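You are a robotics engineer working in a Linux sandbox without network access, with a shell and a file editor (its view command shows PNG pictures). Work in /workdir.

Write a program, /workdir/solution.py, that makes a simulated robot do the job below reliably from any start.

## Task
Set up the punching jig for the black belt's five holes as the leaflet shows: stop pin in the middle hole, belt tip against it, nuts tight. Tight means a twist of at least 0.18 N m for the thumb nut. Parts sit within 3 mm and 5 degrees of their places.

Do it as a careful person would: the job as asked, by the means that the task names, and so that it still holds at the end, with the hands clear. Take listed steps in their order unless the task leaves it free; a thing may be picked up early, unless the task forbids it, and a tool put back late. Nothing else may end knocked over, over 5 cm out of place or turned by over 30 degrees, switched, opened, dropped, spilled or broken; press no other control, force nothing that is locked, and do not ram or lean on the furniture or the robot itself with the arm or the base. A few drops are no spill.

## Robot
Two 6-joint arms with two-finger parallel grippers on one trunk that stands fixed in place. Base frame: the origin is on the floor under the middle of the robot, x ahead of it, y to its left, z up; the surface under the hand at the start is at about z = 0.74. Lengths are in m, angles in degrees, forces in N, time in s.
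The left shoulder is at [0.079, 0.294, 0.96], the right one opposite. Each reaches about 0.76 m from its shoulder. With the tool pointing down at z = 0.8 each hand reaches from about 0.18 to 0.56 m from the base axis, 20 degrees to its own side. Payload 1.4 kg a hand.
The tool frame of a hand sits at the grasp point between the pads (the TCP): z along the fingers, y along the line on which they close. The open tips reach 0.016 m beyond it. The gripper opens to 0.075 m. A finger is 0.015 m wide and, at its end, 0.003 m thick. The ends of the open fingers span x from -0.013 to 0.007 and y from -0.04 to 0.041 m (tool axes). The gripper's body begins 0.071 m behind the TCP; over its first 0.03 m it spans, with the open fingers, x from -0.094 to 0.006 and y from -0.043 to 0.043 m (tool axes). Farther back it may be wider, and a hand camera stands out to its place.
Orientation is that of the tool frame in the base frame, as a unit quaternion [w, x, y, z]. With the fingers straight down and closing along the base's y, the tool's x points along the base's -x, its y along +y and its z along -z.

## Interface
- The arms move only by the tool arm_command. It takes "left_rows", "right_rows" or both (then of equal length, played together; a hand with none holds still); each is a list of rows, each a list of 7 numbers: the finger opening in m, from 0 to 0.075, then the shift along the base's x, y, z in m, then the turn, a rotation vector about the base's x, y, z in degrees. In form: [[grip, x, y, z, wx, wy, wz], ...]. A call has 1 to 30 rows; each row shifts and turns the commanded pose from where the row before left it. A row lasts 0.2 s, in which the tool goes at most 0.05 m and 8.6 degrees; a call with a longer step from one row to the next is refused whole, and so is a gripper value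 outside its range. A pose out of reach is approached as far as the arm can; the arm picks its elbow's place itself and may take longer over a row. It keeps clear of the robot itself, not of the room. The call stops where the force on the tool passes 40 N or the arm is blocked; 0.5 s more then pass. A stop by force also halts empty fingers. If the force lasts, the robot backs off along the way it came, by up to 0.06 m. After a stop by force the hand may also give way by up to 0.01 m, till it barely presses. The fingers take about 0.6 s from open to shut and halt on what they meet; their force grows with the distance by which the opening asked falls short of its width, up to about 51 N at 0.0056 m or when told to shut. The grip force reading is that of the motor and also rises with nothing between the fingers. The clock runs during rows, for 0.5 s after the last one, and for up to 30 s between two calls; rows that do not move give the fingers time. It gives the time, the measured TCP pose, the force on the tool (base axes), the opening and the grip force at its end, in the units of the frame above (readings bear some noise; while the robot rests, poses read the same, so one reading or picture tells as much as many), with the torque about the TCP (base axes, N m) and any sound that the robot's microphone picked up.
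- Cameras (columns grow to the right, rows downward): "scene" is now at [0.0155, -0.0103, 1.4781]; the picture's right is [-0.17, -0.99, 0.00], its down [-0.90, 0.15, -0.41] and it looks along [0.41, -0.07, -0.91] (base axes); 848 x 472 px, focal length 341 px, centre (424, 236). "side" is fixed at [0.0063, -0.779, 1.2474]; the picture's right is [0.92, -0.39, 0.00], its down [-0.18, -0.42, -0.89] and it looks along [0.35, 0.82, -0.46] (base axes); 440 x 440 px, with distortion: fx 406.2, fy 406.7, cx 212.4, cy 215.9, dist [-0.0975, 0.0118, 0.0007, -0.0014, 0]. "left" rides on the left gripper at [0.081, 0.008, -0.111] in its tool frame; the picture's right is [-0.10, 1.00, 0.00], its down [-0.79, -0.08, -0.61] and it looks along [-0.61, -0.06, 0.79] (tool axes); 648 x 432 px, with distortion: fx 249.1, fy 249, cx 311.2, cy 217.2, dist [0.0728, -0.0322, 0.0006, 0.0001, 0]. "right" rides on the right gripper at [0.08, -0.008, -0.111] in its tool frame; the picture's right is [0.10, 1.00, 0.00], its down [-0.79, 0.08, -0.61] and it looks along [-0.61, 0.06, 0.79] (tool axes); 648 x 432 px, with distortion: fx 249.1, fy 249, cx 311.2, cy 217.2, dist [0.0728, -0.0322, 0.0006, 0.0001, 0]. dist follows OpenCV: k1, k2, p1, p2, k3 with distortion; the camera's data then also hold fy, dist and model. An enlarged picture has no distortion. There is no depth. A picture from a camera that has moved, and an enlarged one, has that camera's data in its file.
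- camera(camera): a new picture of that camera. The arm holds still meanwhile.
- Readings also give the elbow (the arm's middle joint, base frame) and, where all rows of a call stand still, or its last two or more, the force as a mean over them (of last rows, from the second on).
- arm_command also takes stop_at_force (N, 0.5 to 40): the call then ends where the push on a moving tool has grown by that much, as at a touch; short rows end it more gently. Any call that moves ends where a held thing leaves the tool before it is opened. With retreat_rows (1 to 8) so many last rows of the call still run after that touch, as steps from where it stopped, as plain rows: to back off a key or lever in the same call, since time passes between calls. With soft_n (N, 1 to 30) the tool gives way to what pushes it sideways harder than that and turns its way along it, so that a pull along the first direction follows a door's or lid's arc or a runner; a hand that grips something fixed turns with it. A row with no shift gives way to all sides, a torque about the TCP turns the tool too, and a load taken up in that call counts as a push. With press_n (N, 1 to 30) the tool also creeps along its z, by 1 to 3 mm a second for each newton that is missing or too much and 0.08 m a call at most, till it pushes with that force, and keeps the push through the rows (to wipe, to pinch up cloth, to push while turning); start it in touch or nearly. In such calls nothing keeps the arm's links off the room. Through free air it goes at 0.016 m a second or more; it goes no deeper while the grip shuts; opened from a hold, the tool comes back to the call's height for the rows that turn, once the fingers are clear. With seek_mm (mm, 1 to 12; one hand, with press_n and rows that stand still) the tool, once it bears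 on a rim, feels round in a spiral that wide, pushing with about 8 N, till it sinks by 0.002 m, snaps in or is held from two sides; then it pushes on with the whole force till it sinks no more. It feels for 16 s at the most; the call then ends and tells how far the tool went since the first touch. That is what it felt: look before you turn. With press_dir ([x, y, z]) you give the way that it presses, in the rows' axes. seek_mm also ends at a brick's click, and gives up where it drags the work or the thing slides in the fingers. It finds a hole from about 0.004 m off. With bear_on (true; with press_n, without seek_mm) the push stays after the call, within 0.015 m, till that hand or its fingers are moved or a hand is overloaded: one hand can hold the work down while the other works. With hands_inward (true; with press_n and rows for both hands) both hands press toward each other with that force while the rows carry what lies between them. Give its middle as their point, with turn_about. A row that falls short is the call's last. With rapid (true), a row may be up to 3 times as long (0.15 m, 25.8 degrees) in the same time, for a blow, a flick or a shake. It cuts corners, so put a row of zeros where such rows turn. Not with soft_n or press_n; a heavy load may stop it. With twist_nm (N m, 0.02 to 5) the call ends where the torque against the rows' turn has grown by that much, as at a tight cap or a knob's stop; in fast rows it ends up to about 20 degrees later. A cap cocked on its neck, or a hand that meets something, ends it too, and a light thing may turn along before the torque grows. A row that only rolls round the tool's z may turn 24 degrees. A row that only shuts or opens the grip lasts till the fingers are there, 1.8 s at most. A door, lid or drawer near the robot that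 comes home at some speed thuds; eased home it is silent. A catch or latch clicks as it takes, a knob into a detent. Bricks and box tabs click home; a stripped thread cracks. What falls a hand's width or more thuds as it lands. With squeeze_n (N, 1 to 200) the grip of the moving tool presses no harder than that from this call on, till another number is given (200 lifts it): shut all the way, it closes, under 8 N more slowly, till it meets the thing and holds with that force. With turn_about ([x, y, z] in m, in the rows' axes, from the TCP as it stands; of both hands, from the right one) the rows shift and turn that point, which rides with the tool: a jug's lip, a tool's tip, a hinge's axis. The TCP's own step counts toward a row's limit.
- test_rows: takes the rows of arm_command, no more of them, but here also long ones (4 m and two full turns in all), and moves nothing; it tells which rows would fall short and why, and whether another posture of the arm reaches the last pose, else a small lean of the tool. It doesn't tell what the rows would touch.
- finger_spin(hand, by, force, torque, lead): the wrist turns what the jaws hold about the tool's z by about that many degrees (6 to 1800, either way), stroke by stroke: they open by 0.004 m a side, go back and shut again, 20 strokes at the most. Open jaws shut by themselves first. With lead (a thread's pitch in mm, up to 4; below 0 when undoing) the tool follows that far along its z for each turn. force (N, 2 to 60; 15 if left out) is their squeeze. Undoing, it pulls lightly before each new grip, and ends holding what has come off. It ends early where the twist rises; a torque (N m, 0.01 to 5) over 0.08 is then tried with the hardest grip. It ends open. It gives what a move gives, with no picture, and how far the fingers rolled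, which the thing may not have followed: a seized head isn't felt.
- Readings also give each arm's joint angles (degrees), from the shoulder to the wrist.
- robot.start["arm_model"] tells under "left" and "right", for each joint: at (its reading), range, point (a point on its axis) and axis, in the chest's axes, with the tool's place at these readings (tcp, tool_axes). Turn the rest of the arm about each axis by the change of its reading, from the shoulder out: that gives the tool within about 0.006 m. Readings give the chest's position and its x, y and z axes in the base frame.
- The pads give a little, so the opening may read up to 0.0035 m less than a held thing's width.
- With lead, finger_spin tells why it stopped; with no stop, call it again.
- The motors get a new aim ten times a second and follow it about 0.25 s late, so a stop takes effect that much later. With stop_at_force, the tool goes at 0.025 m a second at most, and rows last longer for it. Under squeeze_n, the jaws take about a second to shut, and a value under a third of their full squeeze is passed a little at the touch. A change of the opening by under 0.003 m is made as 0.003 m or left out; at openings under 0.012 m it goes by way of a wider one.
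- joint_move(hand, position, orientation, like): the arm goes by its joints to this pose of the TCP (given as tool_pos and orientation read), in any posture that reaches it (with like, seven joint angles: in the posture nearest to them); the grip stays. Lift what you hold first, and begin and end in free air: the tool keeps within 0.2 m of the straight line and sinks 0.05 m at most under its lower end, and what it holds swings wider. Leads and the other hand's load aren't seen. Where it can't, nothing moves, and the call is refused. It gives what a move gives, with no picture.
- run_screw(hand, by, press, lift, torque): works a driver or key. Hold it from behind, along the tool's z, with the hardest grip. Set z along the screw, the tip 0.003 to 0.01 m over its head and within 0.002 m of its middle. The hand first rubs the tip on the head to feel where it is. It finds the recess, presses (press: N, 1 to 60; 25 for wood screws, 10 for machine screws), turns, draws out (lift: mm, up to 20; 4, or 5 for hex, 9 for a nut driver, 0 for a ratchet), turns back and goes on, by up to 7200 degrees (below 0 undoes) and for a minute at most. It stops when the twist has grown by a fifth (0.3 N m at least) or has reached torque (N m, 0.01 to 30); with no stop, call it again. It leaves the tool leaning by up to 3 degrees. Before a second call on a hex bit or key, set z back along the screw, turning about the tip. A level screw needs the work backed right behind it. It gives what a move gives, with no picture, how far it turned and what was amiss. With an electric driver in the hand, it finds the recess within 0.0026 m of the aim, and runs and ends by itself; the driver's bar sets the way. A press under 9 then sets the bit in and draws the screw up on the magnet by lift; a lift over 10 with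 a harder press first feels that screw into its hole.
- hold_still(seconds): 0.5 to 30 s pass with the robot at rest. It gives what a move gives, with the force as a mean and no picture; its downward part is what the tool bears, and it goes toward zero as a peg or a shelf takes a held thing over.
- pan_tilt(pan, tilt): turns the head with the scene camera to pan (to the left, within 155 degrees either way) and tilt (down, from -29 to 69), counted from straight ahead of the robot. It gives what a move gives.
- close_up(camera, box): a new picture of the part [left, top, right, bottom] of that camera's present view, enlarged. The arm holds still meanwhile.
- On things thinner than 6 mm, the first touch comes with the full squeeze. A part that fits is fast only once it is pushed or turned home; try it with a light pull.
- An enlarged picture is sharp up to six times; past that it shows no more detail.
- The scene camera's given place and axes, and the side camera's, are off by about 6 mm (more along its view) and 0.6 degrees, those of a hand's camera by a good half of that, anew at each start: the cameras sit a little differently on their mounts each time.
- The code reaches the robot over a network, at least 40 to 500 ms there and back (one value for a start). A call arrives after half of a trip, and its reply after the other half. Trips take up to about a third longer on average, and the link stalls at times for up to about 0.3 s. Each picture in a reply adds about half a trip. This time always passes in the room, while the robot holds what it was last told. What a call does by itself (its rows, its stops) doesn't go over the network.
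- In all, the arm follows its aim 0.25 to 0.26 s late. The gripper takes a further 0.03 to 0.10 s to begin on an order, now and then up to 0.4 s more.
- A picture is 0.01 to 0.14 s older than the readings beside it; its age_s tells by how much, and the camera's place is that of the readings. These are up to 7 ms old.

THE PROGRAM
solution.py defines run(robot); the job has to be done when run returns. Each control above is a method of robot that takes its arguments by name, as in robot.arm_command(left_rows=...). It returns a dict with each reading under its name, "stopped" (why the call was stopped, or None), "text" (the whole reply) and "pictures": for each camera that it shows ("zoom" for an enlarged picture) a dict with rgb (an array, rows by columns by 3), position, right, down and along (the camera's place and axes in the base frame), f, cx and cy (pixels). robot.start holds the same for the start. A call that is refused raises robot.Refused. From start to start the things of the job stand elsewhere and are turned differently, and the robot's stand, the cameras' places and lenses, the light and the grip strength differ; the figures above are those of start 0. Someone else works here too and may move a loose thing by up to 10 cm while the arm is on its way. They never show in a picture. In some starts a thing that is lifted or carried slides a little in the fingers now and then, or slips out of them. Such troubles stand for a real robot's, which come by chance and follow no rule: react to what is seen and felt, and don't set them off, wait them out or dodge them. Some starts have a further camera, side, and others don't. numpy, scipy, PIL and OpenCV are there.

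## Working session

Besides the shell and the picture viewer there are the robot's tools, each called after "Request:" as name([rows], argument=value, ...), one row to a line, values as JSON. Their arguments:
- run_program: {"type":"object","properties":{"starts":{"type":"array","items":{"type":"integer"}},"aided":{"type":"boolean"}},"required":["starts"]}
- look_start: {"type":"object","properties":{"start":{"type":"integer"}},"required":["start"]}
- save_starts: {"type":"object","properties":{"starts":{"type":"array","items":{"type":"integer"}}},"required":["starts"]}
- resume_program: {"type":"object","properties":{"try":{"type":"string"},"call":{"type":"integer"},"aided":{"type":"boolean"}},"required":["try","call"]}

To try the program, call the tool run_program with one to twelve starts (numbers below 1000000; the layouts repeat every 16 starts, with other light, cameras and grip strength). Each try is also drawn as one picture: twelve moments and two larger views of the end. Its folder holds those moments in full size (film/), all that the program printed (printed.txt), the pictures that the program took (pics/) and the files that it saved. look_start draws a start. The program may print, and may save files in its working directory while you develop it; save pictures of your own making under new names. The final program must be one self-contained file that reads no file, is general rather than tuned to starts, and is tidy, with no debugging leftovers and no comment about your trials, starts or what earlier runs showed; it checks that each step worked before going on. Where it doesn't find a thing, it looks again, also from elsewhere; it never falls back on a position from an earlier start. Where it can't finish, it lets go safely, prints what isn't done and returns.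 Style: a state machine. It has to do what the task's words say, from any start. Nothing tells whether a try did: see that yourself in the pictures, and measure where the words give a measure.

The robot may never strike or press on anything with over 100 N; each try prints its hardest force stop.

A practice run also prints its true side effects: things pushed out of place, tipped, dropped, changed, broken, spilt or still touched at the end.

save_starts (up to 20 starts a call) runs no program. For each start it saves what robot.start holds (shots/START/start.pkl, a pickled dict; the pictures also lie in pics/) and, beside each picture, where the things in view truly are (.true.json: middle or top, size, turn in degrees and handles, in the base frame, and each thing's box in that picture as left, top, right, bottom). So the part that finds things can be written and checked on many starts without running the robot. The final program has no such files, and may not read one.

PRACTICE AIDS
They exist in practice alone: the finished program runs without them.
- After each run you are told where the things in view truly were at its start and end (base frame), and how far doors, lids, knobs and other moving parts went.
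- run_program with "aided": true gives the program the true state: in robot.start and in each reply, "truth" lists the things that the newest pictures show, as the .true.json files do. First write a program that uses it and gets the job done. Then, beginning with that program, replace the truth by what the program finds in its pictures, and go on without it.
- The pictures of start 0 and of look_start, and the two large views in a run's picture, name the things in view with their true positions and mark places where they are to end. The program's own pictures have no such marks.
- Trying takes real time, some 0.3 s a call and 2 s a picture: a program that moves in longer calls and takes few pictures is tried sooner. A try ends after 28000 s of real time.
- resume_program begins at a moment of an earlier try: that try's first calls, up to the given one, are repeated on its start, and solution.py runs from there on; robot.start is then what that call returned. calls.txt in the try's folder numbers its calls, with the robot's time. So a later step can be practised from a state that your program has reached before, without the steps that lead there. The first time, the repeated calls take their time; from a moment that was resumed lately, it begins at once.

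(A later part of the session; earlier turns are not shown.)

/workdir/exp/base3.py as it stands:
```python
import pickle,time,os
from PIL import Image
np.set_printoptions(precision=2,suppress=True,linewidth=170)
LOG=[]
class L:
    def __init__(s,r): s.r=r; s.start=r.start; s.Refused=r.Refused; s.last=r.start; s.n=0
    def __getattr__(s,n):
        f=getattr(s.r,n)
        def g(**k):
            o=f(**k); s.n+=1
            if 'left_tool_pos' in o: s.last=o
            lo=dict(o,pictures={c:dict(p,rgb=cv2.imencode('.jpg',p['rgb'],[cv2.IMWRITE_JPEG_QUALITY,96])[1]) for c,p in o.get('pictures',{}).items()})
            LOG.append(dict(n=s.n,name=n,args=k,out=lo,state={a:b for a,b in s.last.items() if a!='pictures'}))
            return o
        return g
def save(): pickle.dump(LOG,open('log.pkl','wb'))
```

View /tmp/m.png

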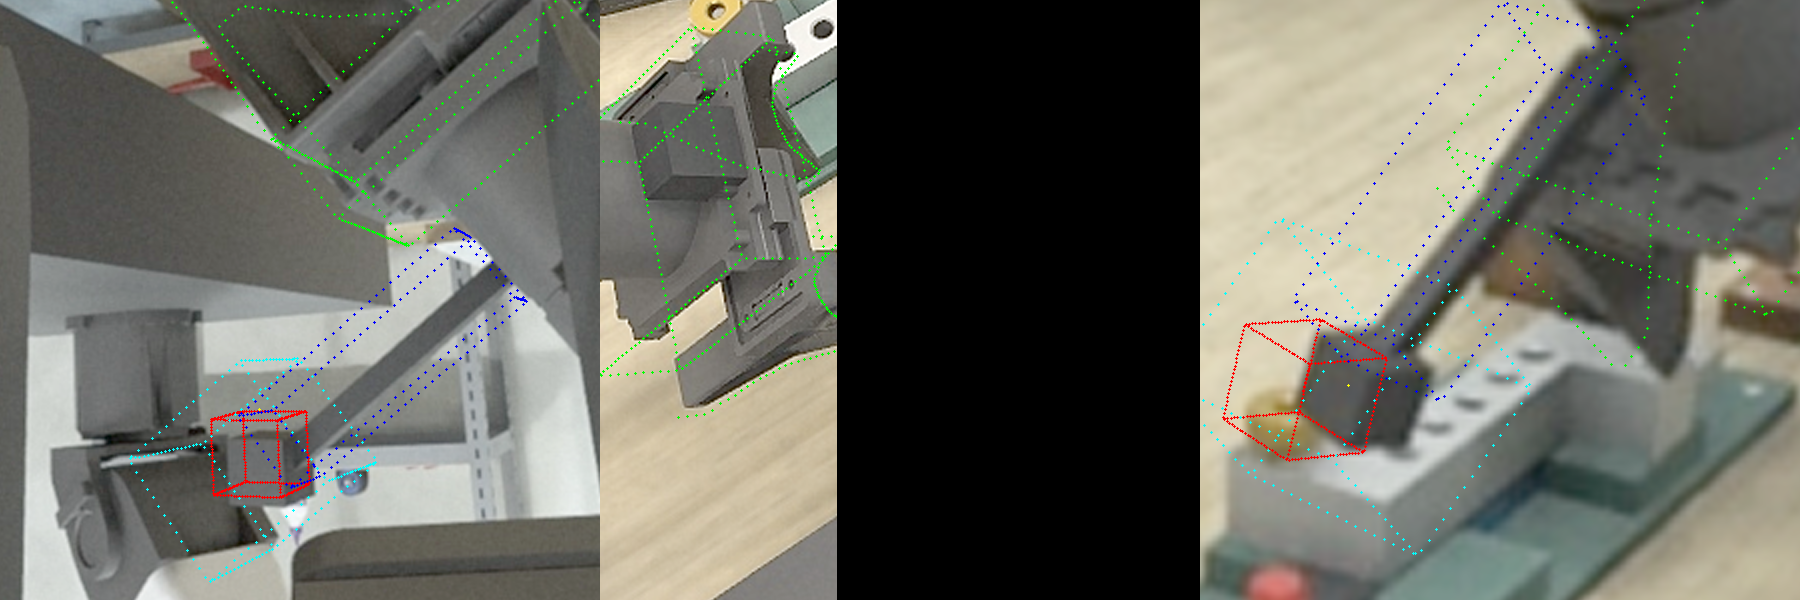

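```bash
cd /workdir && ls && wc -l src/*.py && cat tools/build.sh && cat exp/debug.py
```

```text
__pycache__
debug.txt
exp
fits
pics
runs
shots
solution.py
src
start0
tools
  232 src/a_geom.py
  159 src/b_parts.py
  324 src/c_vision.py
   75 src/d_kin.py
  266 src/e_arm.py
  242 src/f_bench.py
  193 src/g_plan.py
  433 src/h_job.py
 1924 total
cd /workdir; cat src/*.py exp/base3.py exp/debug.py exp/$1.py > solution.py; python -m py_compile solution.py
DBG=open('debug.txt','w',buffering=1)
def dbg(*a): print(len(LOG)+BASE[0],*a,file=DBG)
U6=np.r_[[MM]*3,[DEG]*3]
_fit=fit; NF=[0]; os.makedirs('fits',exist_ok=True)
def _name(solids):
    for k in (JIG,RACK,HOLDER,PAD,PIN,BELT,GUIDE,NUT,PUNCH,BAR):
        if solids[0] is k.solids[0]: return k.name.split()[-1]
    return solids[0].material
def fit(views,solids,T0,cov,others=()):
    f=_fit(views,solids,T0,cov,others); NF[0]+=1; n=_name(solids)
    d=np.r_[f.pose[:3,3]-T0[:3,3],rotation_vector(f.pose[:3,:3]@T0[:3,:3].T)]/U6
    scene=views[0].size[0]>700
    if not scene or f.quality<0.7 or len(views)>1 or views[0].f[0]>1000: dbg('  fit',NF[0],'S' if scene else 'H',n,'q%.2f'%f.quality,f.count,d)
    if not scene or views[0].f[0]>1000:
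        ims=[]
        for v in views:
            im=v.rgb.copy(); e=visible_edges(v,solids,f.pose,others)
            if len(e.points):
                uv,nn=edge_normals(e,f.pose); off,m=edge_offsets(e,f.pose,3)
                for p,o,k in zip(uv,off,m):
                    q=(p+0.5).astype(int); im[max(q[1]-1,0):q[1]+1,max(q[0]-1,0):q[0]+1]=(0,255,0) if k>0.2 and abs(o)<1.5 else (255,255,0) if k>0.2 else (255,0,0)
            ims.append(im)
        Image.fromarray(np.hstack(ims)).save('fits/%03d_%s.jpg'%(NF[0],n),quality=88)
        FITS.append(dict(n=NF[0],call=len(LOG),name=n,cams=[(v.call,v.camera.copy()) for v in views],T0=T0,cov=cov,fit=tuple(f),others=[(_name(s),len(s),T) for s,T in others]))
    return f
FITS=[]
_vi=View.__init__
def _init(self,*a,**k): _vi(self,*a,**k); self.call=len(LOG)
View.__init__=_init
SNAP=("plan","insert","recover","finish","release","survey")
KINDS={k.name:k for k in (JIG,RACK,HOLDER,PAD,PIN,BELT,GUIDE,NUT,PUNCH,BAR)}
class _P(pickle.Pickler):
    def persistent_id(s,o):
        if isinstance(o,Kind): return ('k',o.name)
        if isinstance(o,Link): return ('link',)
        if isinstance(o,Relief): return ('none',)
        if isinstance(o,View): return ('v',cv2.imencode('.png',o.rgb)[1].tobytes() if o.size[0]>700 else None,tuple(o.size),tuple(o.f),tuple(o.centre),tuple(o.dist),o.camera.tolist())
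        if isinstance(o,Transfer): return ('t',o.arm.side,*[np.asarray(v).tolist() for v in o[1:]])
        if isinstance(o,type) and o.__name__ in ('Job','Arm','Bench','Thing'): return ('c',o.__name__)
BASE=[0]
def snapshot(job,name):
    os.makedirs('snap',exist_ok=True)
    with open('snap/%04d_%s.pkl'%(len(LOG)+BASE[0],name),'wb') as f: _P(f).dump(job.__dict__)
def restore(robot,path):
    link=Link(robot); BASE[0]=int(os.path.basename(path)[:4])
    class U(pickle.Unpickler):
        def persistent_load(s,p):
            if p[0]=='k': return KINDS[p[1]]
            if p[0]=='link': return link
            if p[0]=='c': return globals()[p[1]]
            if p[0]=='t': return p
            if p[0]=='v':
                rgb=cv2.imdecode(np.frombuffer(p[1],np.uint8),1) if p[1] else np.zeros((*p[2][::-1],3),np.uint8)
                return View(dict(rgb=rgb,f=p[3][0],fy=p[3][1],cx=p[4][0]+.5,cy=p[4][1]+.5,dist=p[5]),np.array(p[6]))
    job=Job.__new__(Job); job.__dict__=U(open(path,'rb')).load()
    job.__dict__.setdefault('misses',0)
    if job.transfer:
        t=job.transfer; job.transfer=Transfer(job.arms[t[1]=='right'],*[np.array(v) if isinstance(v,list) else v for v in t[2:]])
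        job.relief=job.bench.relief(job.thing)
    if 'left_tool_pos' not in link.readings: link.call('hold_still',seconds=0.5)
    return job
def _wrap(name):
    f=getattr(Job,name)
    def g(self,*a,**k):
        dbg('==',name,self.thing and self.thing.kind.name,'t=%.0f'%self.link.readings['clock'])
        if name in SNAP: snapshot(self,name)
        try: r=f(self,*a,**k)
        except Trouble as e: dbg('   TROUBLE',e); raise
        except Exception as e: import traceback; dbg('   TROUBLE CRASH',traceback.format_exc()); raise
        if name=='plan' and self.transfer and self.thing and not self.thing.placed:
            p=self.transfer; dbg('   plan',p.arm.side,'tilt %.0f'%np.degrees(np.arctan2(-p.grip[2,0],-p.grip[2,2])),'pinch',apply(p.grip,PINCH)*1000,'open',p.opening,'final',p.final,joints_for(p.arm.side,p.source@p.grip).round(),joints_for(p.arm.side,p.target@p.grip).round())
        if name in('stroke','grasp'): dbg('   grip',self.arm.opening,self.arm.read('gripper_force'),self.link.readings['stopped'],'Tz',self.arm.read('torque')[2])
        if name=='reach_nut': dbg('   ring',self.arm.side,len(self.ring),joints_for(self.arm.side,self.ring[0]).round(),joints_for(self.arm.side,self.ring[-1]).round(),'tilt %.0f'%np.degrees(np.arccos(-self.ring[0][2,2])))
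        if name=='tighten': dbg('   twist',self.thing.twist,'height',self.thing.pose[2,3]-self.bench.goal(self.thing)[2,3])
        if name=='check': dbg('   sits',step_of(inv(self.bench.goal(self.thing))@self.thing.pose)/U6)
        if name=='calibrate':
            for a in self.arms: dbg('   cal',a.side,a.error)
        return r
    g.__name__=name; setattr(Job,name,g)
for _n in 'prepare calibrate survey plan approach grasp carry align insert release check screw slide recover finish seek_hidden tighten regrip reach_nut stroke inspect give_up scout start_thread anchor'.split():
    if hasattr(Job,_n): _wrap(_n)
_settle=Arm.settle
def settle(self,T,*a,**k):
    n=len(LOG); _settle(self,T,*a,**k); dbg('  settle',len(LOG)-n,'calls, left',np.r_[T[:3,3]-self.tool[:3,3],rotation_vector(T[:3,:3]@self.tool[:3,:3].T)]/U6)
Arm.settle=settle
_step=Arm.step
def step(self,T):
    A=self.tool; r=_step(self,T); dbg('    step',(T-A)[:3,3]*1e3,'short',r*1e3,'F',self.read('ft_force'),'T',self.read('torque')); return r
Arm.step=step
_lower=Arm.lower
def lower(self,T,*a,**k):
    r=_lower(self,T,*a,**k); dbg('  lower -> %.1f'%(r*1e3),'off',(self.tool-T)[:3,3]*1e3); return r
Arm.lower=lower
_bf=Bench.best_fit
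def best_fit(self,kind,guesses,*a,**k):
    r=_bf(self,kind,guesses,*a,**k); dbg('  guesses',kind.name,['%.2f@%.3f,%.3f'%(s,T[0,3],T[1,3]) for s,T in sorted(guesses,key=lambda g:-g[0])[:5]],'->',None if r is None else r[:3,3]); return r
Bench.best_fit=best_fit
def finish_debug():
    save(); pickle.dump(FITS,open('fits.pkl','wb'))
```

```bash
cd /workdir && cat src/a_geom.py src/b_parts.py
```

```text
import copy
import functools
import itertools
import re
from collections import namedtuple

import cv2
import numpy as np
from scipy.spatial import ConvexHull
from scipy.spatial.transform import Rotation

MM = 0.001
DEG = np.pi / 180
TABLE = 0.74
UP = np.array([0.0, 0.0, 1.0])

norm = np.linalg.norm
inv = np.linalg.inv


# ---------------------------------------------------------------- poses

def pose(p=(0, 0, 0), rot=None):
    T = np.eye(4)
    T[:3, 3] = p
    if rot is not None:
        T[:3, :3] = rot
    return T


def shift(x=0.0, y=0.0, z=0.0):
    return pose((x, y, z))


def raised(T, height):
    return shift(z=height) @ T


def rotation(vector):
    return cv2.Rodrigues(np.asarray(vector, float))[0]


def rotation_vector(rot):
    return Rotation.from_matrix(rot).as_rotvec()


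def turn(axis, degrees):
    return pose(rot=rotation(np.eye(3)["xyz".index(axis)] * degrees * DEG))


def nudge(step):
    """The pose of a small step given as (shift, rotation vector)."""
    return pose(step[:3], rotation(step[3:]))


def step_of(T):
    return np.r_[T[:3, 3], rotation_vector(T[:3, :3])]


def carry_step(T):
    """The matrix that takes a step in the frame T to the frame in which T is given."""
    A = np.zeros((6, 6))
    A[:3, :3] = A[3:, 3:] = T[:3, :3]
    A[:3, 3:] = np.cross(T[:3, 3], T[:3, :3], axisb=0, axisc=0)
    return A


def apply(T, points):
    return np.asarray(points) @ T[:3, :3].T + T[:3, 3]


def unit(v):
    return v / np.maximum(norm(v, axis=-1, keepdims=True), 1e-12)


def heading(T):
    return np.arctan2(T[1, 0], T[0, 0]) / DEG


def gap(A, B):
    """Distance in m and angle in degrees between two poses."""
    return norm(A[:3, 3] - B[:3, 3]), norm(rotation_vector(A[:3, :3].T @ B[:3, :3])) / DEG


def blend(A, B, share):
    rot = rotation(share * rotation_vector(B[:3, :3] @ A[:3, :3].T)) @ A[:3, :3]
    return pose(A[:3, 3] + share * (B[:3, 3] - A[:3, 3]), rot)


def frame_along(z, p=(0, 0, 0)):
    """The frame at p whose z is the given direction, turned no more than that needs."""
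    z = unit(np.asarray(z, float))
    axis = np.cross(UP, z)
    axis = unit(axis) if norm(axis) > 1e-9 else np.array([1.0, 0, 0])
    return pose(p, rotation(axis * np.arccos(np.clip(z[2], -1, 1))))


def spread(mm, degrees):
    """A pose covariance from its standard deviations."""
    return np.diag(np.r_[np.ones(3) * mm * MM, np.ones(3) * degrees * DEG] ** 2)


# ---------------------------------------------------------------- shapes (sizes in mm)

class Solid:
    """A convex piece of one material, with the straight edges that a camera may see."""

    at = np.eye(4)
    flat = False  # a mere mark on another piece's face
    sunk = 0.0  # how far behind that face it still shows

    def __init__(self, corners, material, lines=()):
        self.corners = np.asarray(corners, float) * MM
        self.material = material
        self.lines = [(np.array(a) * MM, np.array(b) * MM) for a, b in lines]
        planes = ConvexHull(self.corners).equations
        self.planes = planes[np.unique(planes.round(6) + 0.0, axis=0, return_index=True)[1]]
        self.middle = (self.corners.min(0) + self.corners.max(0)) / 2
        self.radius = norm(self.corners - self.middle, axis=1).max()

    def edges(self, eye, spacing):
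        """Points along the edges, and the edges' directions there."""
        return sample_lines(self.lines, spacing)

    def moved(self, T):
        other = copy.copy(self)
        other.corners, other.middle = apply(T, self.corners), apply(T, self.middle)
        other.lines = [apply(T, line) for line in self.lines]
        other.planes, other.at = self.planes @ inv(T), T @ self.at
        return other

    def touches(self, points, margin):
        return np.any(np.all(points @ self.planes[:, :3].T + self.planes[:, 3] < margin, axis=1))

    def skin(self, spacing):
        """Points all over the surface."""
        found = []
        for a, b, c in self.corners[ConvexHull(self.corners).simplices]:
            u, v = (np.linspace(0, 1, int(max(lengths) / spacing) + 2)
                    for lengths in ((norm(b - a), norm(c - a)), (norm(c - b),)))
            found.append((a + u[:, None, None] * (b - a + v[:, None] * (c - b))).reshape(-1, 3))
        found = np.vstack(found)
        return np.vstack([self.corners, found[np.unique((found / spacing).round(), axis=0, return_index=True)[1]]])


class Round(Solid):
    """A cylinder or cone frustum round the z of the frame `at`."""

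    def __init__(self, x, y, z0, z1, d0, d1, material, at=np.eye(4)):
        self.at = at @ shift(x * MM, y * MM)
        self.rims = [(z0 * MM, d0 * MM / 2), (z1 * MM, d1 * MM / 2)]
        corners = np.vstack([self.rim(z, r, 16)[0] for z, r in self.rims])
        super().__init__(corners / MM, material)

    def rim(self, z, r, count):
        a = np.arange(count) * 2 * np.pi / count
        points = np.c_[r * np.cos(a), r * np.sin(a), np.full(count, z)]
        return apply(self.at, points), np.c_[-np.sin(a), np.cos(a), 0 * a] @ self.at[:3, :3].T

    def edges(self, eye, spacing):
        rims = self.rims[1:] if self.flat else self.rims
        found = [self.rim(z, r, max(10, int(2 * np.pi * r / spacing))) for z, r in rims]
        (z0, r0), (z1, r1) = self.rims
        e = apply(inv(self.at), eye)
        reach = (r0 + (r1 - r0) * (e[2] - z0) / (z1 - z0)) / max(np.hypot(e[0], e[1]), 1e-9)
        if not self.flat and abs(reach) < 1:
            angles = np.arctan2(e[1], e[0]) + np.arccos(reach) * np.array([-1, 1])
            found.append(sample_lines(
                [apply(self.at, [[r * np.cos(a), r * np.sin(a), z] for z, r in self.rims]) for a in angles], spacing))
        return np.vstack([f[0] for f in found]), np.vstack([f[1] for f in found])


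def sample_lines(lines, spacing):
    points, directions = [np.zeros((0, 3))], [np.zeros((0, 3))]
    for a, b in lines:
        count = int(norm(b - a) / spacing)
        points.append(a + (b - a) * ((np.arange(count) + 0.5) / max(count, 1))[:, None])
        directions.append(np.tile(unit(b - a), (count, 1)))
    return np.vstack(points), np.vstack(directions)


def prism(outline, z0, z1, material):
    low, high = ([(x, y, z) for x, y in outline] for z in (z0, z1))
    lines = [(ring[i - 1], ring[i]) for ring in (low, high) for i in range(len(ring))] + list(zip(low, high))
    return Solid(low + high, material, lines)


def box(x0, x1, y0, y1, z0, z1, material):
    return prism([(x0, y0), (x1, y0), (x1, y1), (x0, y1)], z0, z1, material)


def mark(x, y, z, diameter, material, at=np.eye(4), depth=0.0):
    """A round spot on a face, or that far under it."""
    spot = Round(x, y, z - depth - 0.1, z - depth + 0.05, diameter, diameter, material, at)
    spot.flat, spot.sunk = True, 1.8 * depth * MM
    return spot


def bore(x, y, z, mouth, diameter, at=np.eye(4), materials=("bevel", "hole")):
    """The look of a chamfered hole."""
    return [mark(x, y, z, mouth, materials[0], at), mark(x, y, z, diameter, materials[1], at, (mouth - diameter) / 2)]


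def lathe(x, y, profile, material, at=np.eye(4)):
    """A turned piece from its (height, diameter) profile."""
    return [Round(x, y, z0, z1, d0, d1, material, at)
            for (z0, d0), (z1, d1) in zip(profile, profile[1:]) if z1 > z0]


def cast(eye, rays, bodies):
    """Distance, material and normal of what each ray meets first; the table lies behind all."""
    depth = np.where(rays[:, 2] < -1e-6, (TABLE - 0.03 - eye[2]) / np.minimum(rays[:, 2], -1e-6), 9.0)
    depth = np.maximum(depth, 0.5)
    material = np.full(len(rays), "wood", object)
    normal = np.tile(UP, (len(rays), 1))
    for solids, T in bodies:
        origin, local = apply(inv(T), eye), rays @ T[:3, :3]
        for solid in solids:
            to = solid.middle - origin
            near = np.flatnonzero((local @ to) ** 2 > to @ to - solid.radius ** 2)
            if not len(near):
                continue
            slope = local[near] @ solid.planes[:, :3].T
            slope[np.abs(slope) < 1e-9] = 1e-9
            t = -(solid.planes[:, :3] @ origin + solid.planes[:, 3]) / slope
            entries = np.where(slope < 0, t, -np.inf)
            entry = entries.max(1)
            hit = (entry < np.where(slope > 0, t, np.inf).min(1)) & (entry > 0) & (entry - solid.sunk < depth[near])
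            index = near[hit]
            depth[index], material[index] = entry[hit] - solid.sunk, solid.material
            normal[index] = solid.planes[entries[hit].argmax(1), :3] @ T[:3, :3].T
    return depth, material, normal


# ---------------------------------------------------------------- the jig and its parts (sizes in mm)
# The jig's x runs along the channel from the stop to the belt's coil; its origin lies on the table
# under the pad's middle. Each part's frame is its middle, with the jig's axes when it is in place.

PLATE_TOP, BED_TOP, BLOCK_TOP, STUD_TOP = 10.0, 20.1, 24.1, 61.4
STUDS = ((-60.0, 31.0), (60.0, -31.0))
STOP_X = -114.0
HOLE_PITCH, RACK_PITCH = 22.0, 36.0
THREAD_LENGTH, THREAD_PITCH = 7.5, 1.25
FIRST_TURN = 30  # degrees by which a nut is started on its thread before it is let go
TIGHT_ENOUGH, TIGHT = 0.24, 0.33  # N m on a nut: the least that is accepted, and what is aimed for
IDLE_TWIST = 0.05  # what the wrist's friction adds to the reading
EASEL_SLOPE = 2.4  # a leaflet rises no more steeply than this
SIGNS = (-1, 1)


def jig_solids():
    solids = [box(-144.7, 159.6, -49.8, 49.8, 2, PLATE_TOP, "green"),
              box(-145.1, -66.3, -13.2, 13.2, PLATE_TOP, BED_TOP, "steel"),
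              box(66.3, 84.9, -13.2, 13.2, PLATE_TOP, BED_TOP, "steel"),
              box(84.9, 154.8, -22, 22, PLATE_TOP, BED_TOP, "steel")]
    for a, b in itertools.product(SIGNS, SIGNS):
        solids.append(box(30.1 * a, 84.9 * a, 14 * b, 45.8 * b, PLATE_TOP, BLOCK_TOP, "green"))
        solids.append(mark(7 + 139 * a, 37 * b, PLATE_TOP + 0.7, 7.8, "steel"))
    for x, y in STUDS:
        solids += lathe(x, y, [(BLOCK_TOP, 7.7), (STUD_TOP - 2.8, 7.7), (STUD_TOP, 6)], "steel")
    for k in (-1, 0, 1):
        solids += bore(STOP_X + 16 * k, 0, BED_TOP, 9.8, 8.2)
    return solids


def guide_solids():
    solids = [box(-75, 75, -12, 12, -14, 14, "steel")]
    for x, y in STUDS:
        s = np.sign(x)
        solids += [box(46 * s, 75 * s, -12 * s, -44 * s, -14, 14, "steel"), *bore(x, y, 14, 11, 9)]
    for k in range(-2, 3):
        solids += bore(HOLE_PITCH * k, 0, 14, 12.6, 10.8)
    return solids


def belt_solids():
    half = [(-126, 2.3), (-117.6, 8.2), (-104.6, 12.5), (97.5, 12.5)]
    coil = shift(97.5 * MM, 0, 0.3 * MM) @ turn("x", 90)
    return [prism(half + [(x, -y) for x, y in half[::-1]], -30, -26.6, "black"),
            Round(0, 0, -12.5, 12.5, 58.7, 58.7, "black", coil)]


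def nut_solids():
    solids = lathe(0, 0, [(-7, 17), (-2.6, 17), (-2.6, 25.7), (6.2, 25.8), (7, 24.95)], "brass")
    for face in (np.eye(4), turn("x", 180)):
        solids.append(mark(0, 0, 7, 10.35, "brass bore", face))
    return solids


def pin_solids():
    return (lathe(0, 0, [(-14, 6), (-13, 7.6), (-5, 7.6)], "steel")
            + lathe(0, 0, [(-5, 16), (11, 16), (14, 13)], "red") + [mark(0, 0, 14, 13, "red top")])


def punch_solids():
    return (lathe(0, 0, [(-36, 5), (-28, 10.1), (34.7, 10.1)], "rod") + lathe(0, 0, [(34.7, 10.1), (36, 7.65)], "steel")
            + [mark(0, 0, 36, 3.85, "hole")])


class Kind:
    """What is known of a sort of thing before it is seen.

    rests: how it may lie on the table, the steadiest first. turns: the turns about its z that leave it the same.
    width: its size between the fingers, which close along its y. pinches: (x, z) of the places
    to take it by, the best first. entry: how far it goes down from the first touch to its seat.
    """

    def __init__(self, name, solids, colour, rests, turns=(0,), width=0, pinches=(), entry=0, squeeze=200):
        self.name, self.solids, self.colour, self.rests = name, solids, colour, rests
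        self.turns = [turn("z", angle) for angle in turns]
        self.round = len(self.turns) > 2
        self.width, self.entry, self.squeeze = width * MM, entry * MM, squeeze
        self.pinches = [np.array([x, 0, z]) * MM for x, z in pinches]
        self.skin = np.vstack([solid.skin(4 * MM) for solid in solids if not solid.flat])


def upright(height):
    return shift(z=height * MM)


def lying(height):
    return upright(height) @ turn("y", 90)


HALF_TURNS, ALL_TURNS = (0, 180), range(0, 360, 15)
JIG = Kind("jig", jig_solids(), "green", [upright(0)])
RACK = Kind("rack", [box(-98, 98, -19, 19, 0, 35.5, "walnut")], "walnut", [upright(0)], HALF_TURNS)
HOLDER = Kind("holder", [box(-26, 26, -19, 19, 0, 15.8, "walnut")], "walnut", [upright(0)], HALF_TURNS)
PAD = Kind("pad", [box(-65, 65, -12.5, 12.5, -4.6, 4.6, "blue")], "blue", [upright(5)], HALF_TURNS,
           25, [(x, z) for xs in ((0, -8, 8), (-40, 40)) for z in (2.5, 4, 5.5) for x in xs], 10)
PIN = Kind("stop pin", pin_solids(), "red", [lying(8), upright(14), upright(14) @ turn("y", 180)], ALL_TURNS,
           16, [(0, 3), (0, 6), (-2.5, 4), (2.5, 4), (-2.5, 8), (2.5, 8)], 9)
BELT = Kind("belt", belt_solids(), "black", [upright(30)], (0,), 25, [(97.5, 10), (97.5, 18)], 4, 35)
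GUIDE = Kind("guide", guide_solids(), "steel", [upright(14)], HALF_TURNS, 24, [(0, -3), (0, 3)], 37.5)
NUT = Kind("thumb nut", nut_solids(), "brass", [upright(7), lying(13)], ALL_TURNS,
           26, [(0, 1.5), (0, 3), (0, 4.5), (0, 6), (4.5, 4.5)], 9.5)
PUNCH = Kind("punch", punch_solids(), "rod", [lying(5)], ALL_TURNS, 10,
             [(0, 20), (0, 24), (0, 28), (-5, 24), (5, 24)], 29)
BAR = Kind("striking bar", [box(-56, 56, -11, 11, -9, 9, "black")], "black", [upright(9)], HALF_TURNS,
           22, [(0, 0), (0, 3), (0, 5)], 8)


# ---------------------------------------------------------------- the hand (sizes in mm, tool frame)

FULL_OPENING = 0.075
FINGER_FRONT = 6.1
# z, x of the back edge, thickness
FINGER_BLADE = ((16, -6.4, 2.74), (-11.35, -26.8, 7.68), (-45, -40.4, 21.8))
FINGER_BULK = ((16, -7, 3), (-11.35, -28, 8), (-27, -45, 14), (-39, -61, 20), (-46, -77, 23), (-50, -99, 26),
               (-64, -99, 26))
PINCH = np.array([-1.0, 0.0, 11.0]) * MM  # the middle of the pads' ends


def finger_solids(opening, material="hand", sections=FINGER_BULK):
    solids, inner = [], opening / MM / 2 + 0.13
    for s in SIGNS:
        rings = [[(FINGER_FRONT, s * inner, z), (FINGER_FRONT, s * (inner + thick), z),
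                  (back, s * (inner + thick), z), (back, s * inner, z)] for z, back, thick in sections]
        for a, b in zip(rings, rings[1:]):
            tip = [(a[0], a[1]), (a[0], a[3])] if a is rings[0] else []
            solids.append(Solid(a + b, material, [(a[1], b[1]), (a[3], b[3])] + tip))
    return solids


def hand_solids(opening):
    return finger_solids(opening) + [box(-97, 6, -45, 45, -90, -58, "hand")]


def hand_skins():
    """Points on the right finger, shut, and on the rest of the hand with some room round it."""
    finger = np.vstack([solid.skin((2.5 if k == 0 else 7) * MM) for k, solid in enumerate(finger_solids(0)[6:])])
    body = [box(-101, 9, -47, 47, -92, -58, "hand"), box(-15, 75, -16, 16, -135, -108, "hand"),
            box(60, 108, -28, 28, -142, -98, "hand"), box(-90, 2, -46, 46, -260, -92, "hand")]
    return finger, np.vstack([solid.skin(spacing * MM) for solid, spacing in zip(body, (8, 12, 10, 22))])


FINGER_SKIN, BODY_SKIN = hand_skins()


def hand_skin(opening):
    finger = FINGER_SKIN + (0, opening / 2, 0)
    return np.vstack([finger, finger * (1, -1, 1), BODY_SKIN])


OPEN_HAND = hand_skin(FULL_OPENING)
# the motor that stands out from the wrist, in the frame of the wrist's first joint
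WRIST_SKIN = Round(74, 0, 30, 95, 68, 68, "hand", turn("y", 90)).skin(8 * MM)

# the slab that the arms stand on, in the base frame
TRUNK = [box(-100, 166, -440, 440, 820, 880, "hand")]
TRUNK_EDGE, TRUNK_SIDE, TRUNK_TOP = TRUNK[0].corners.max(0)
```

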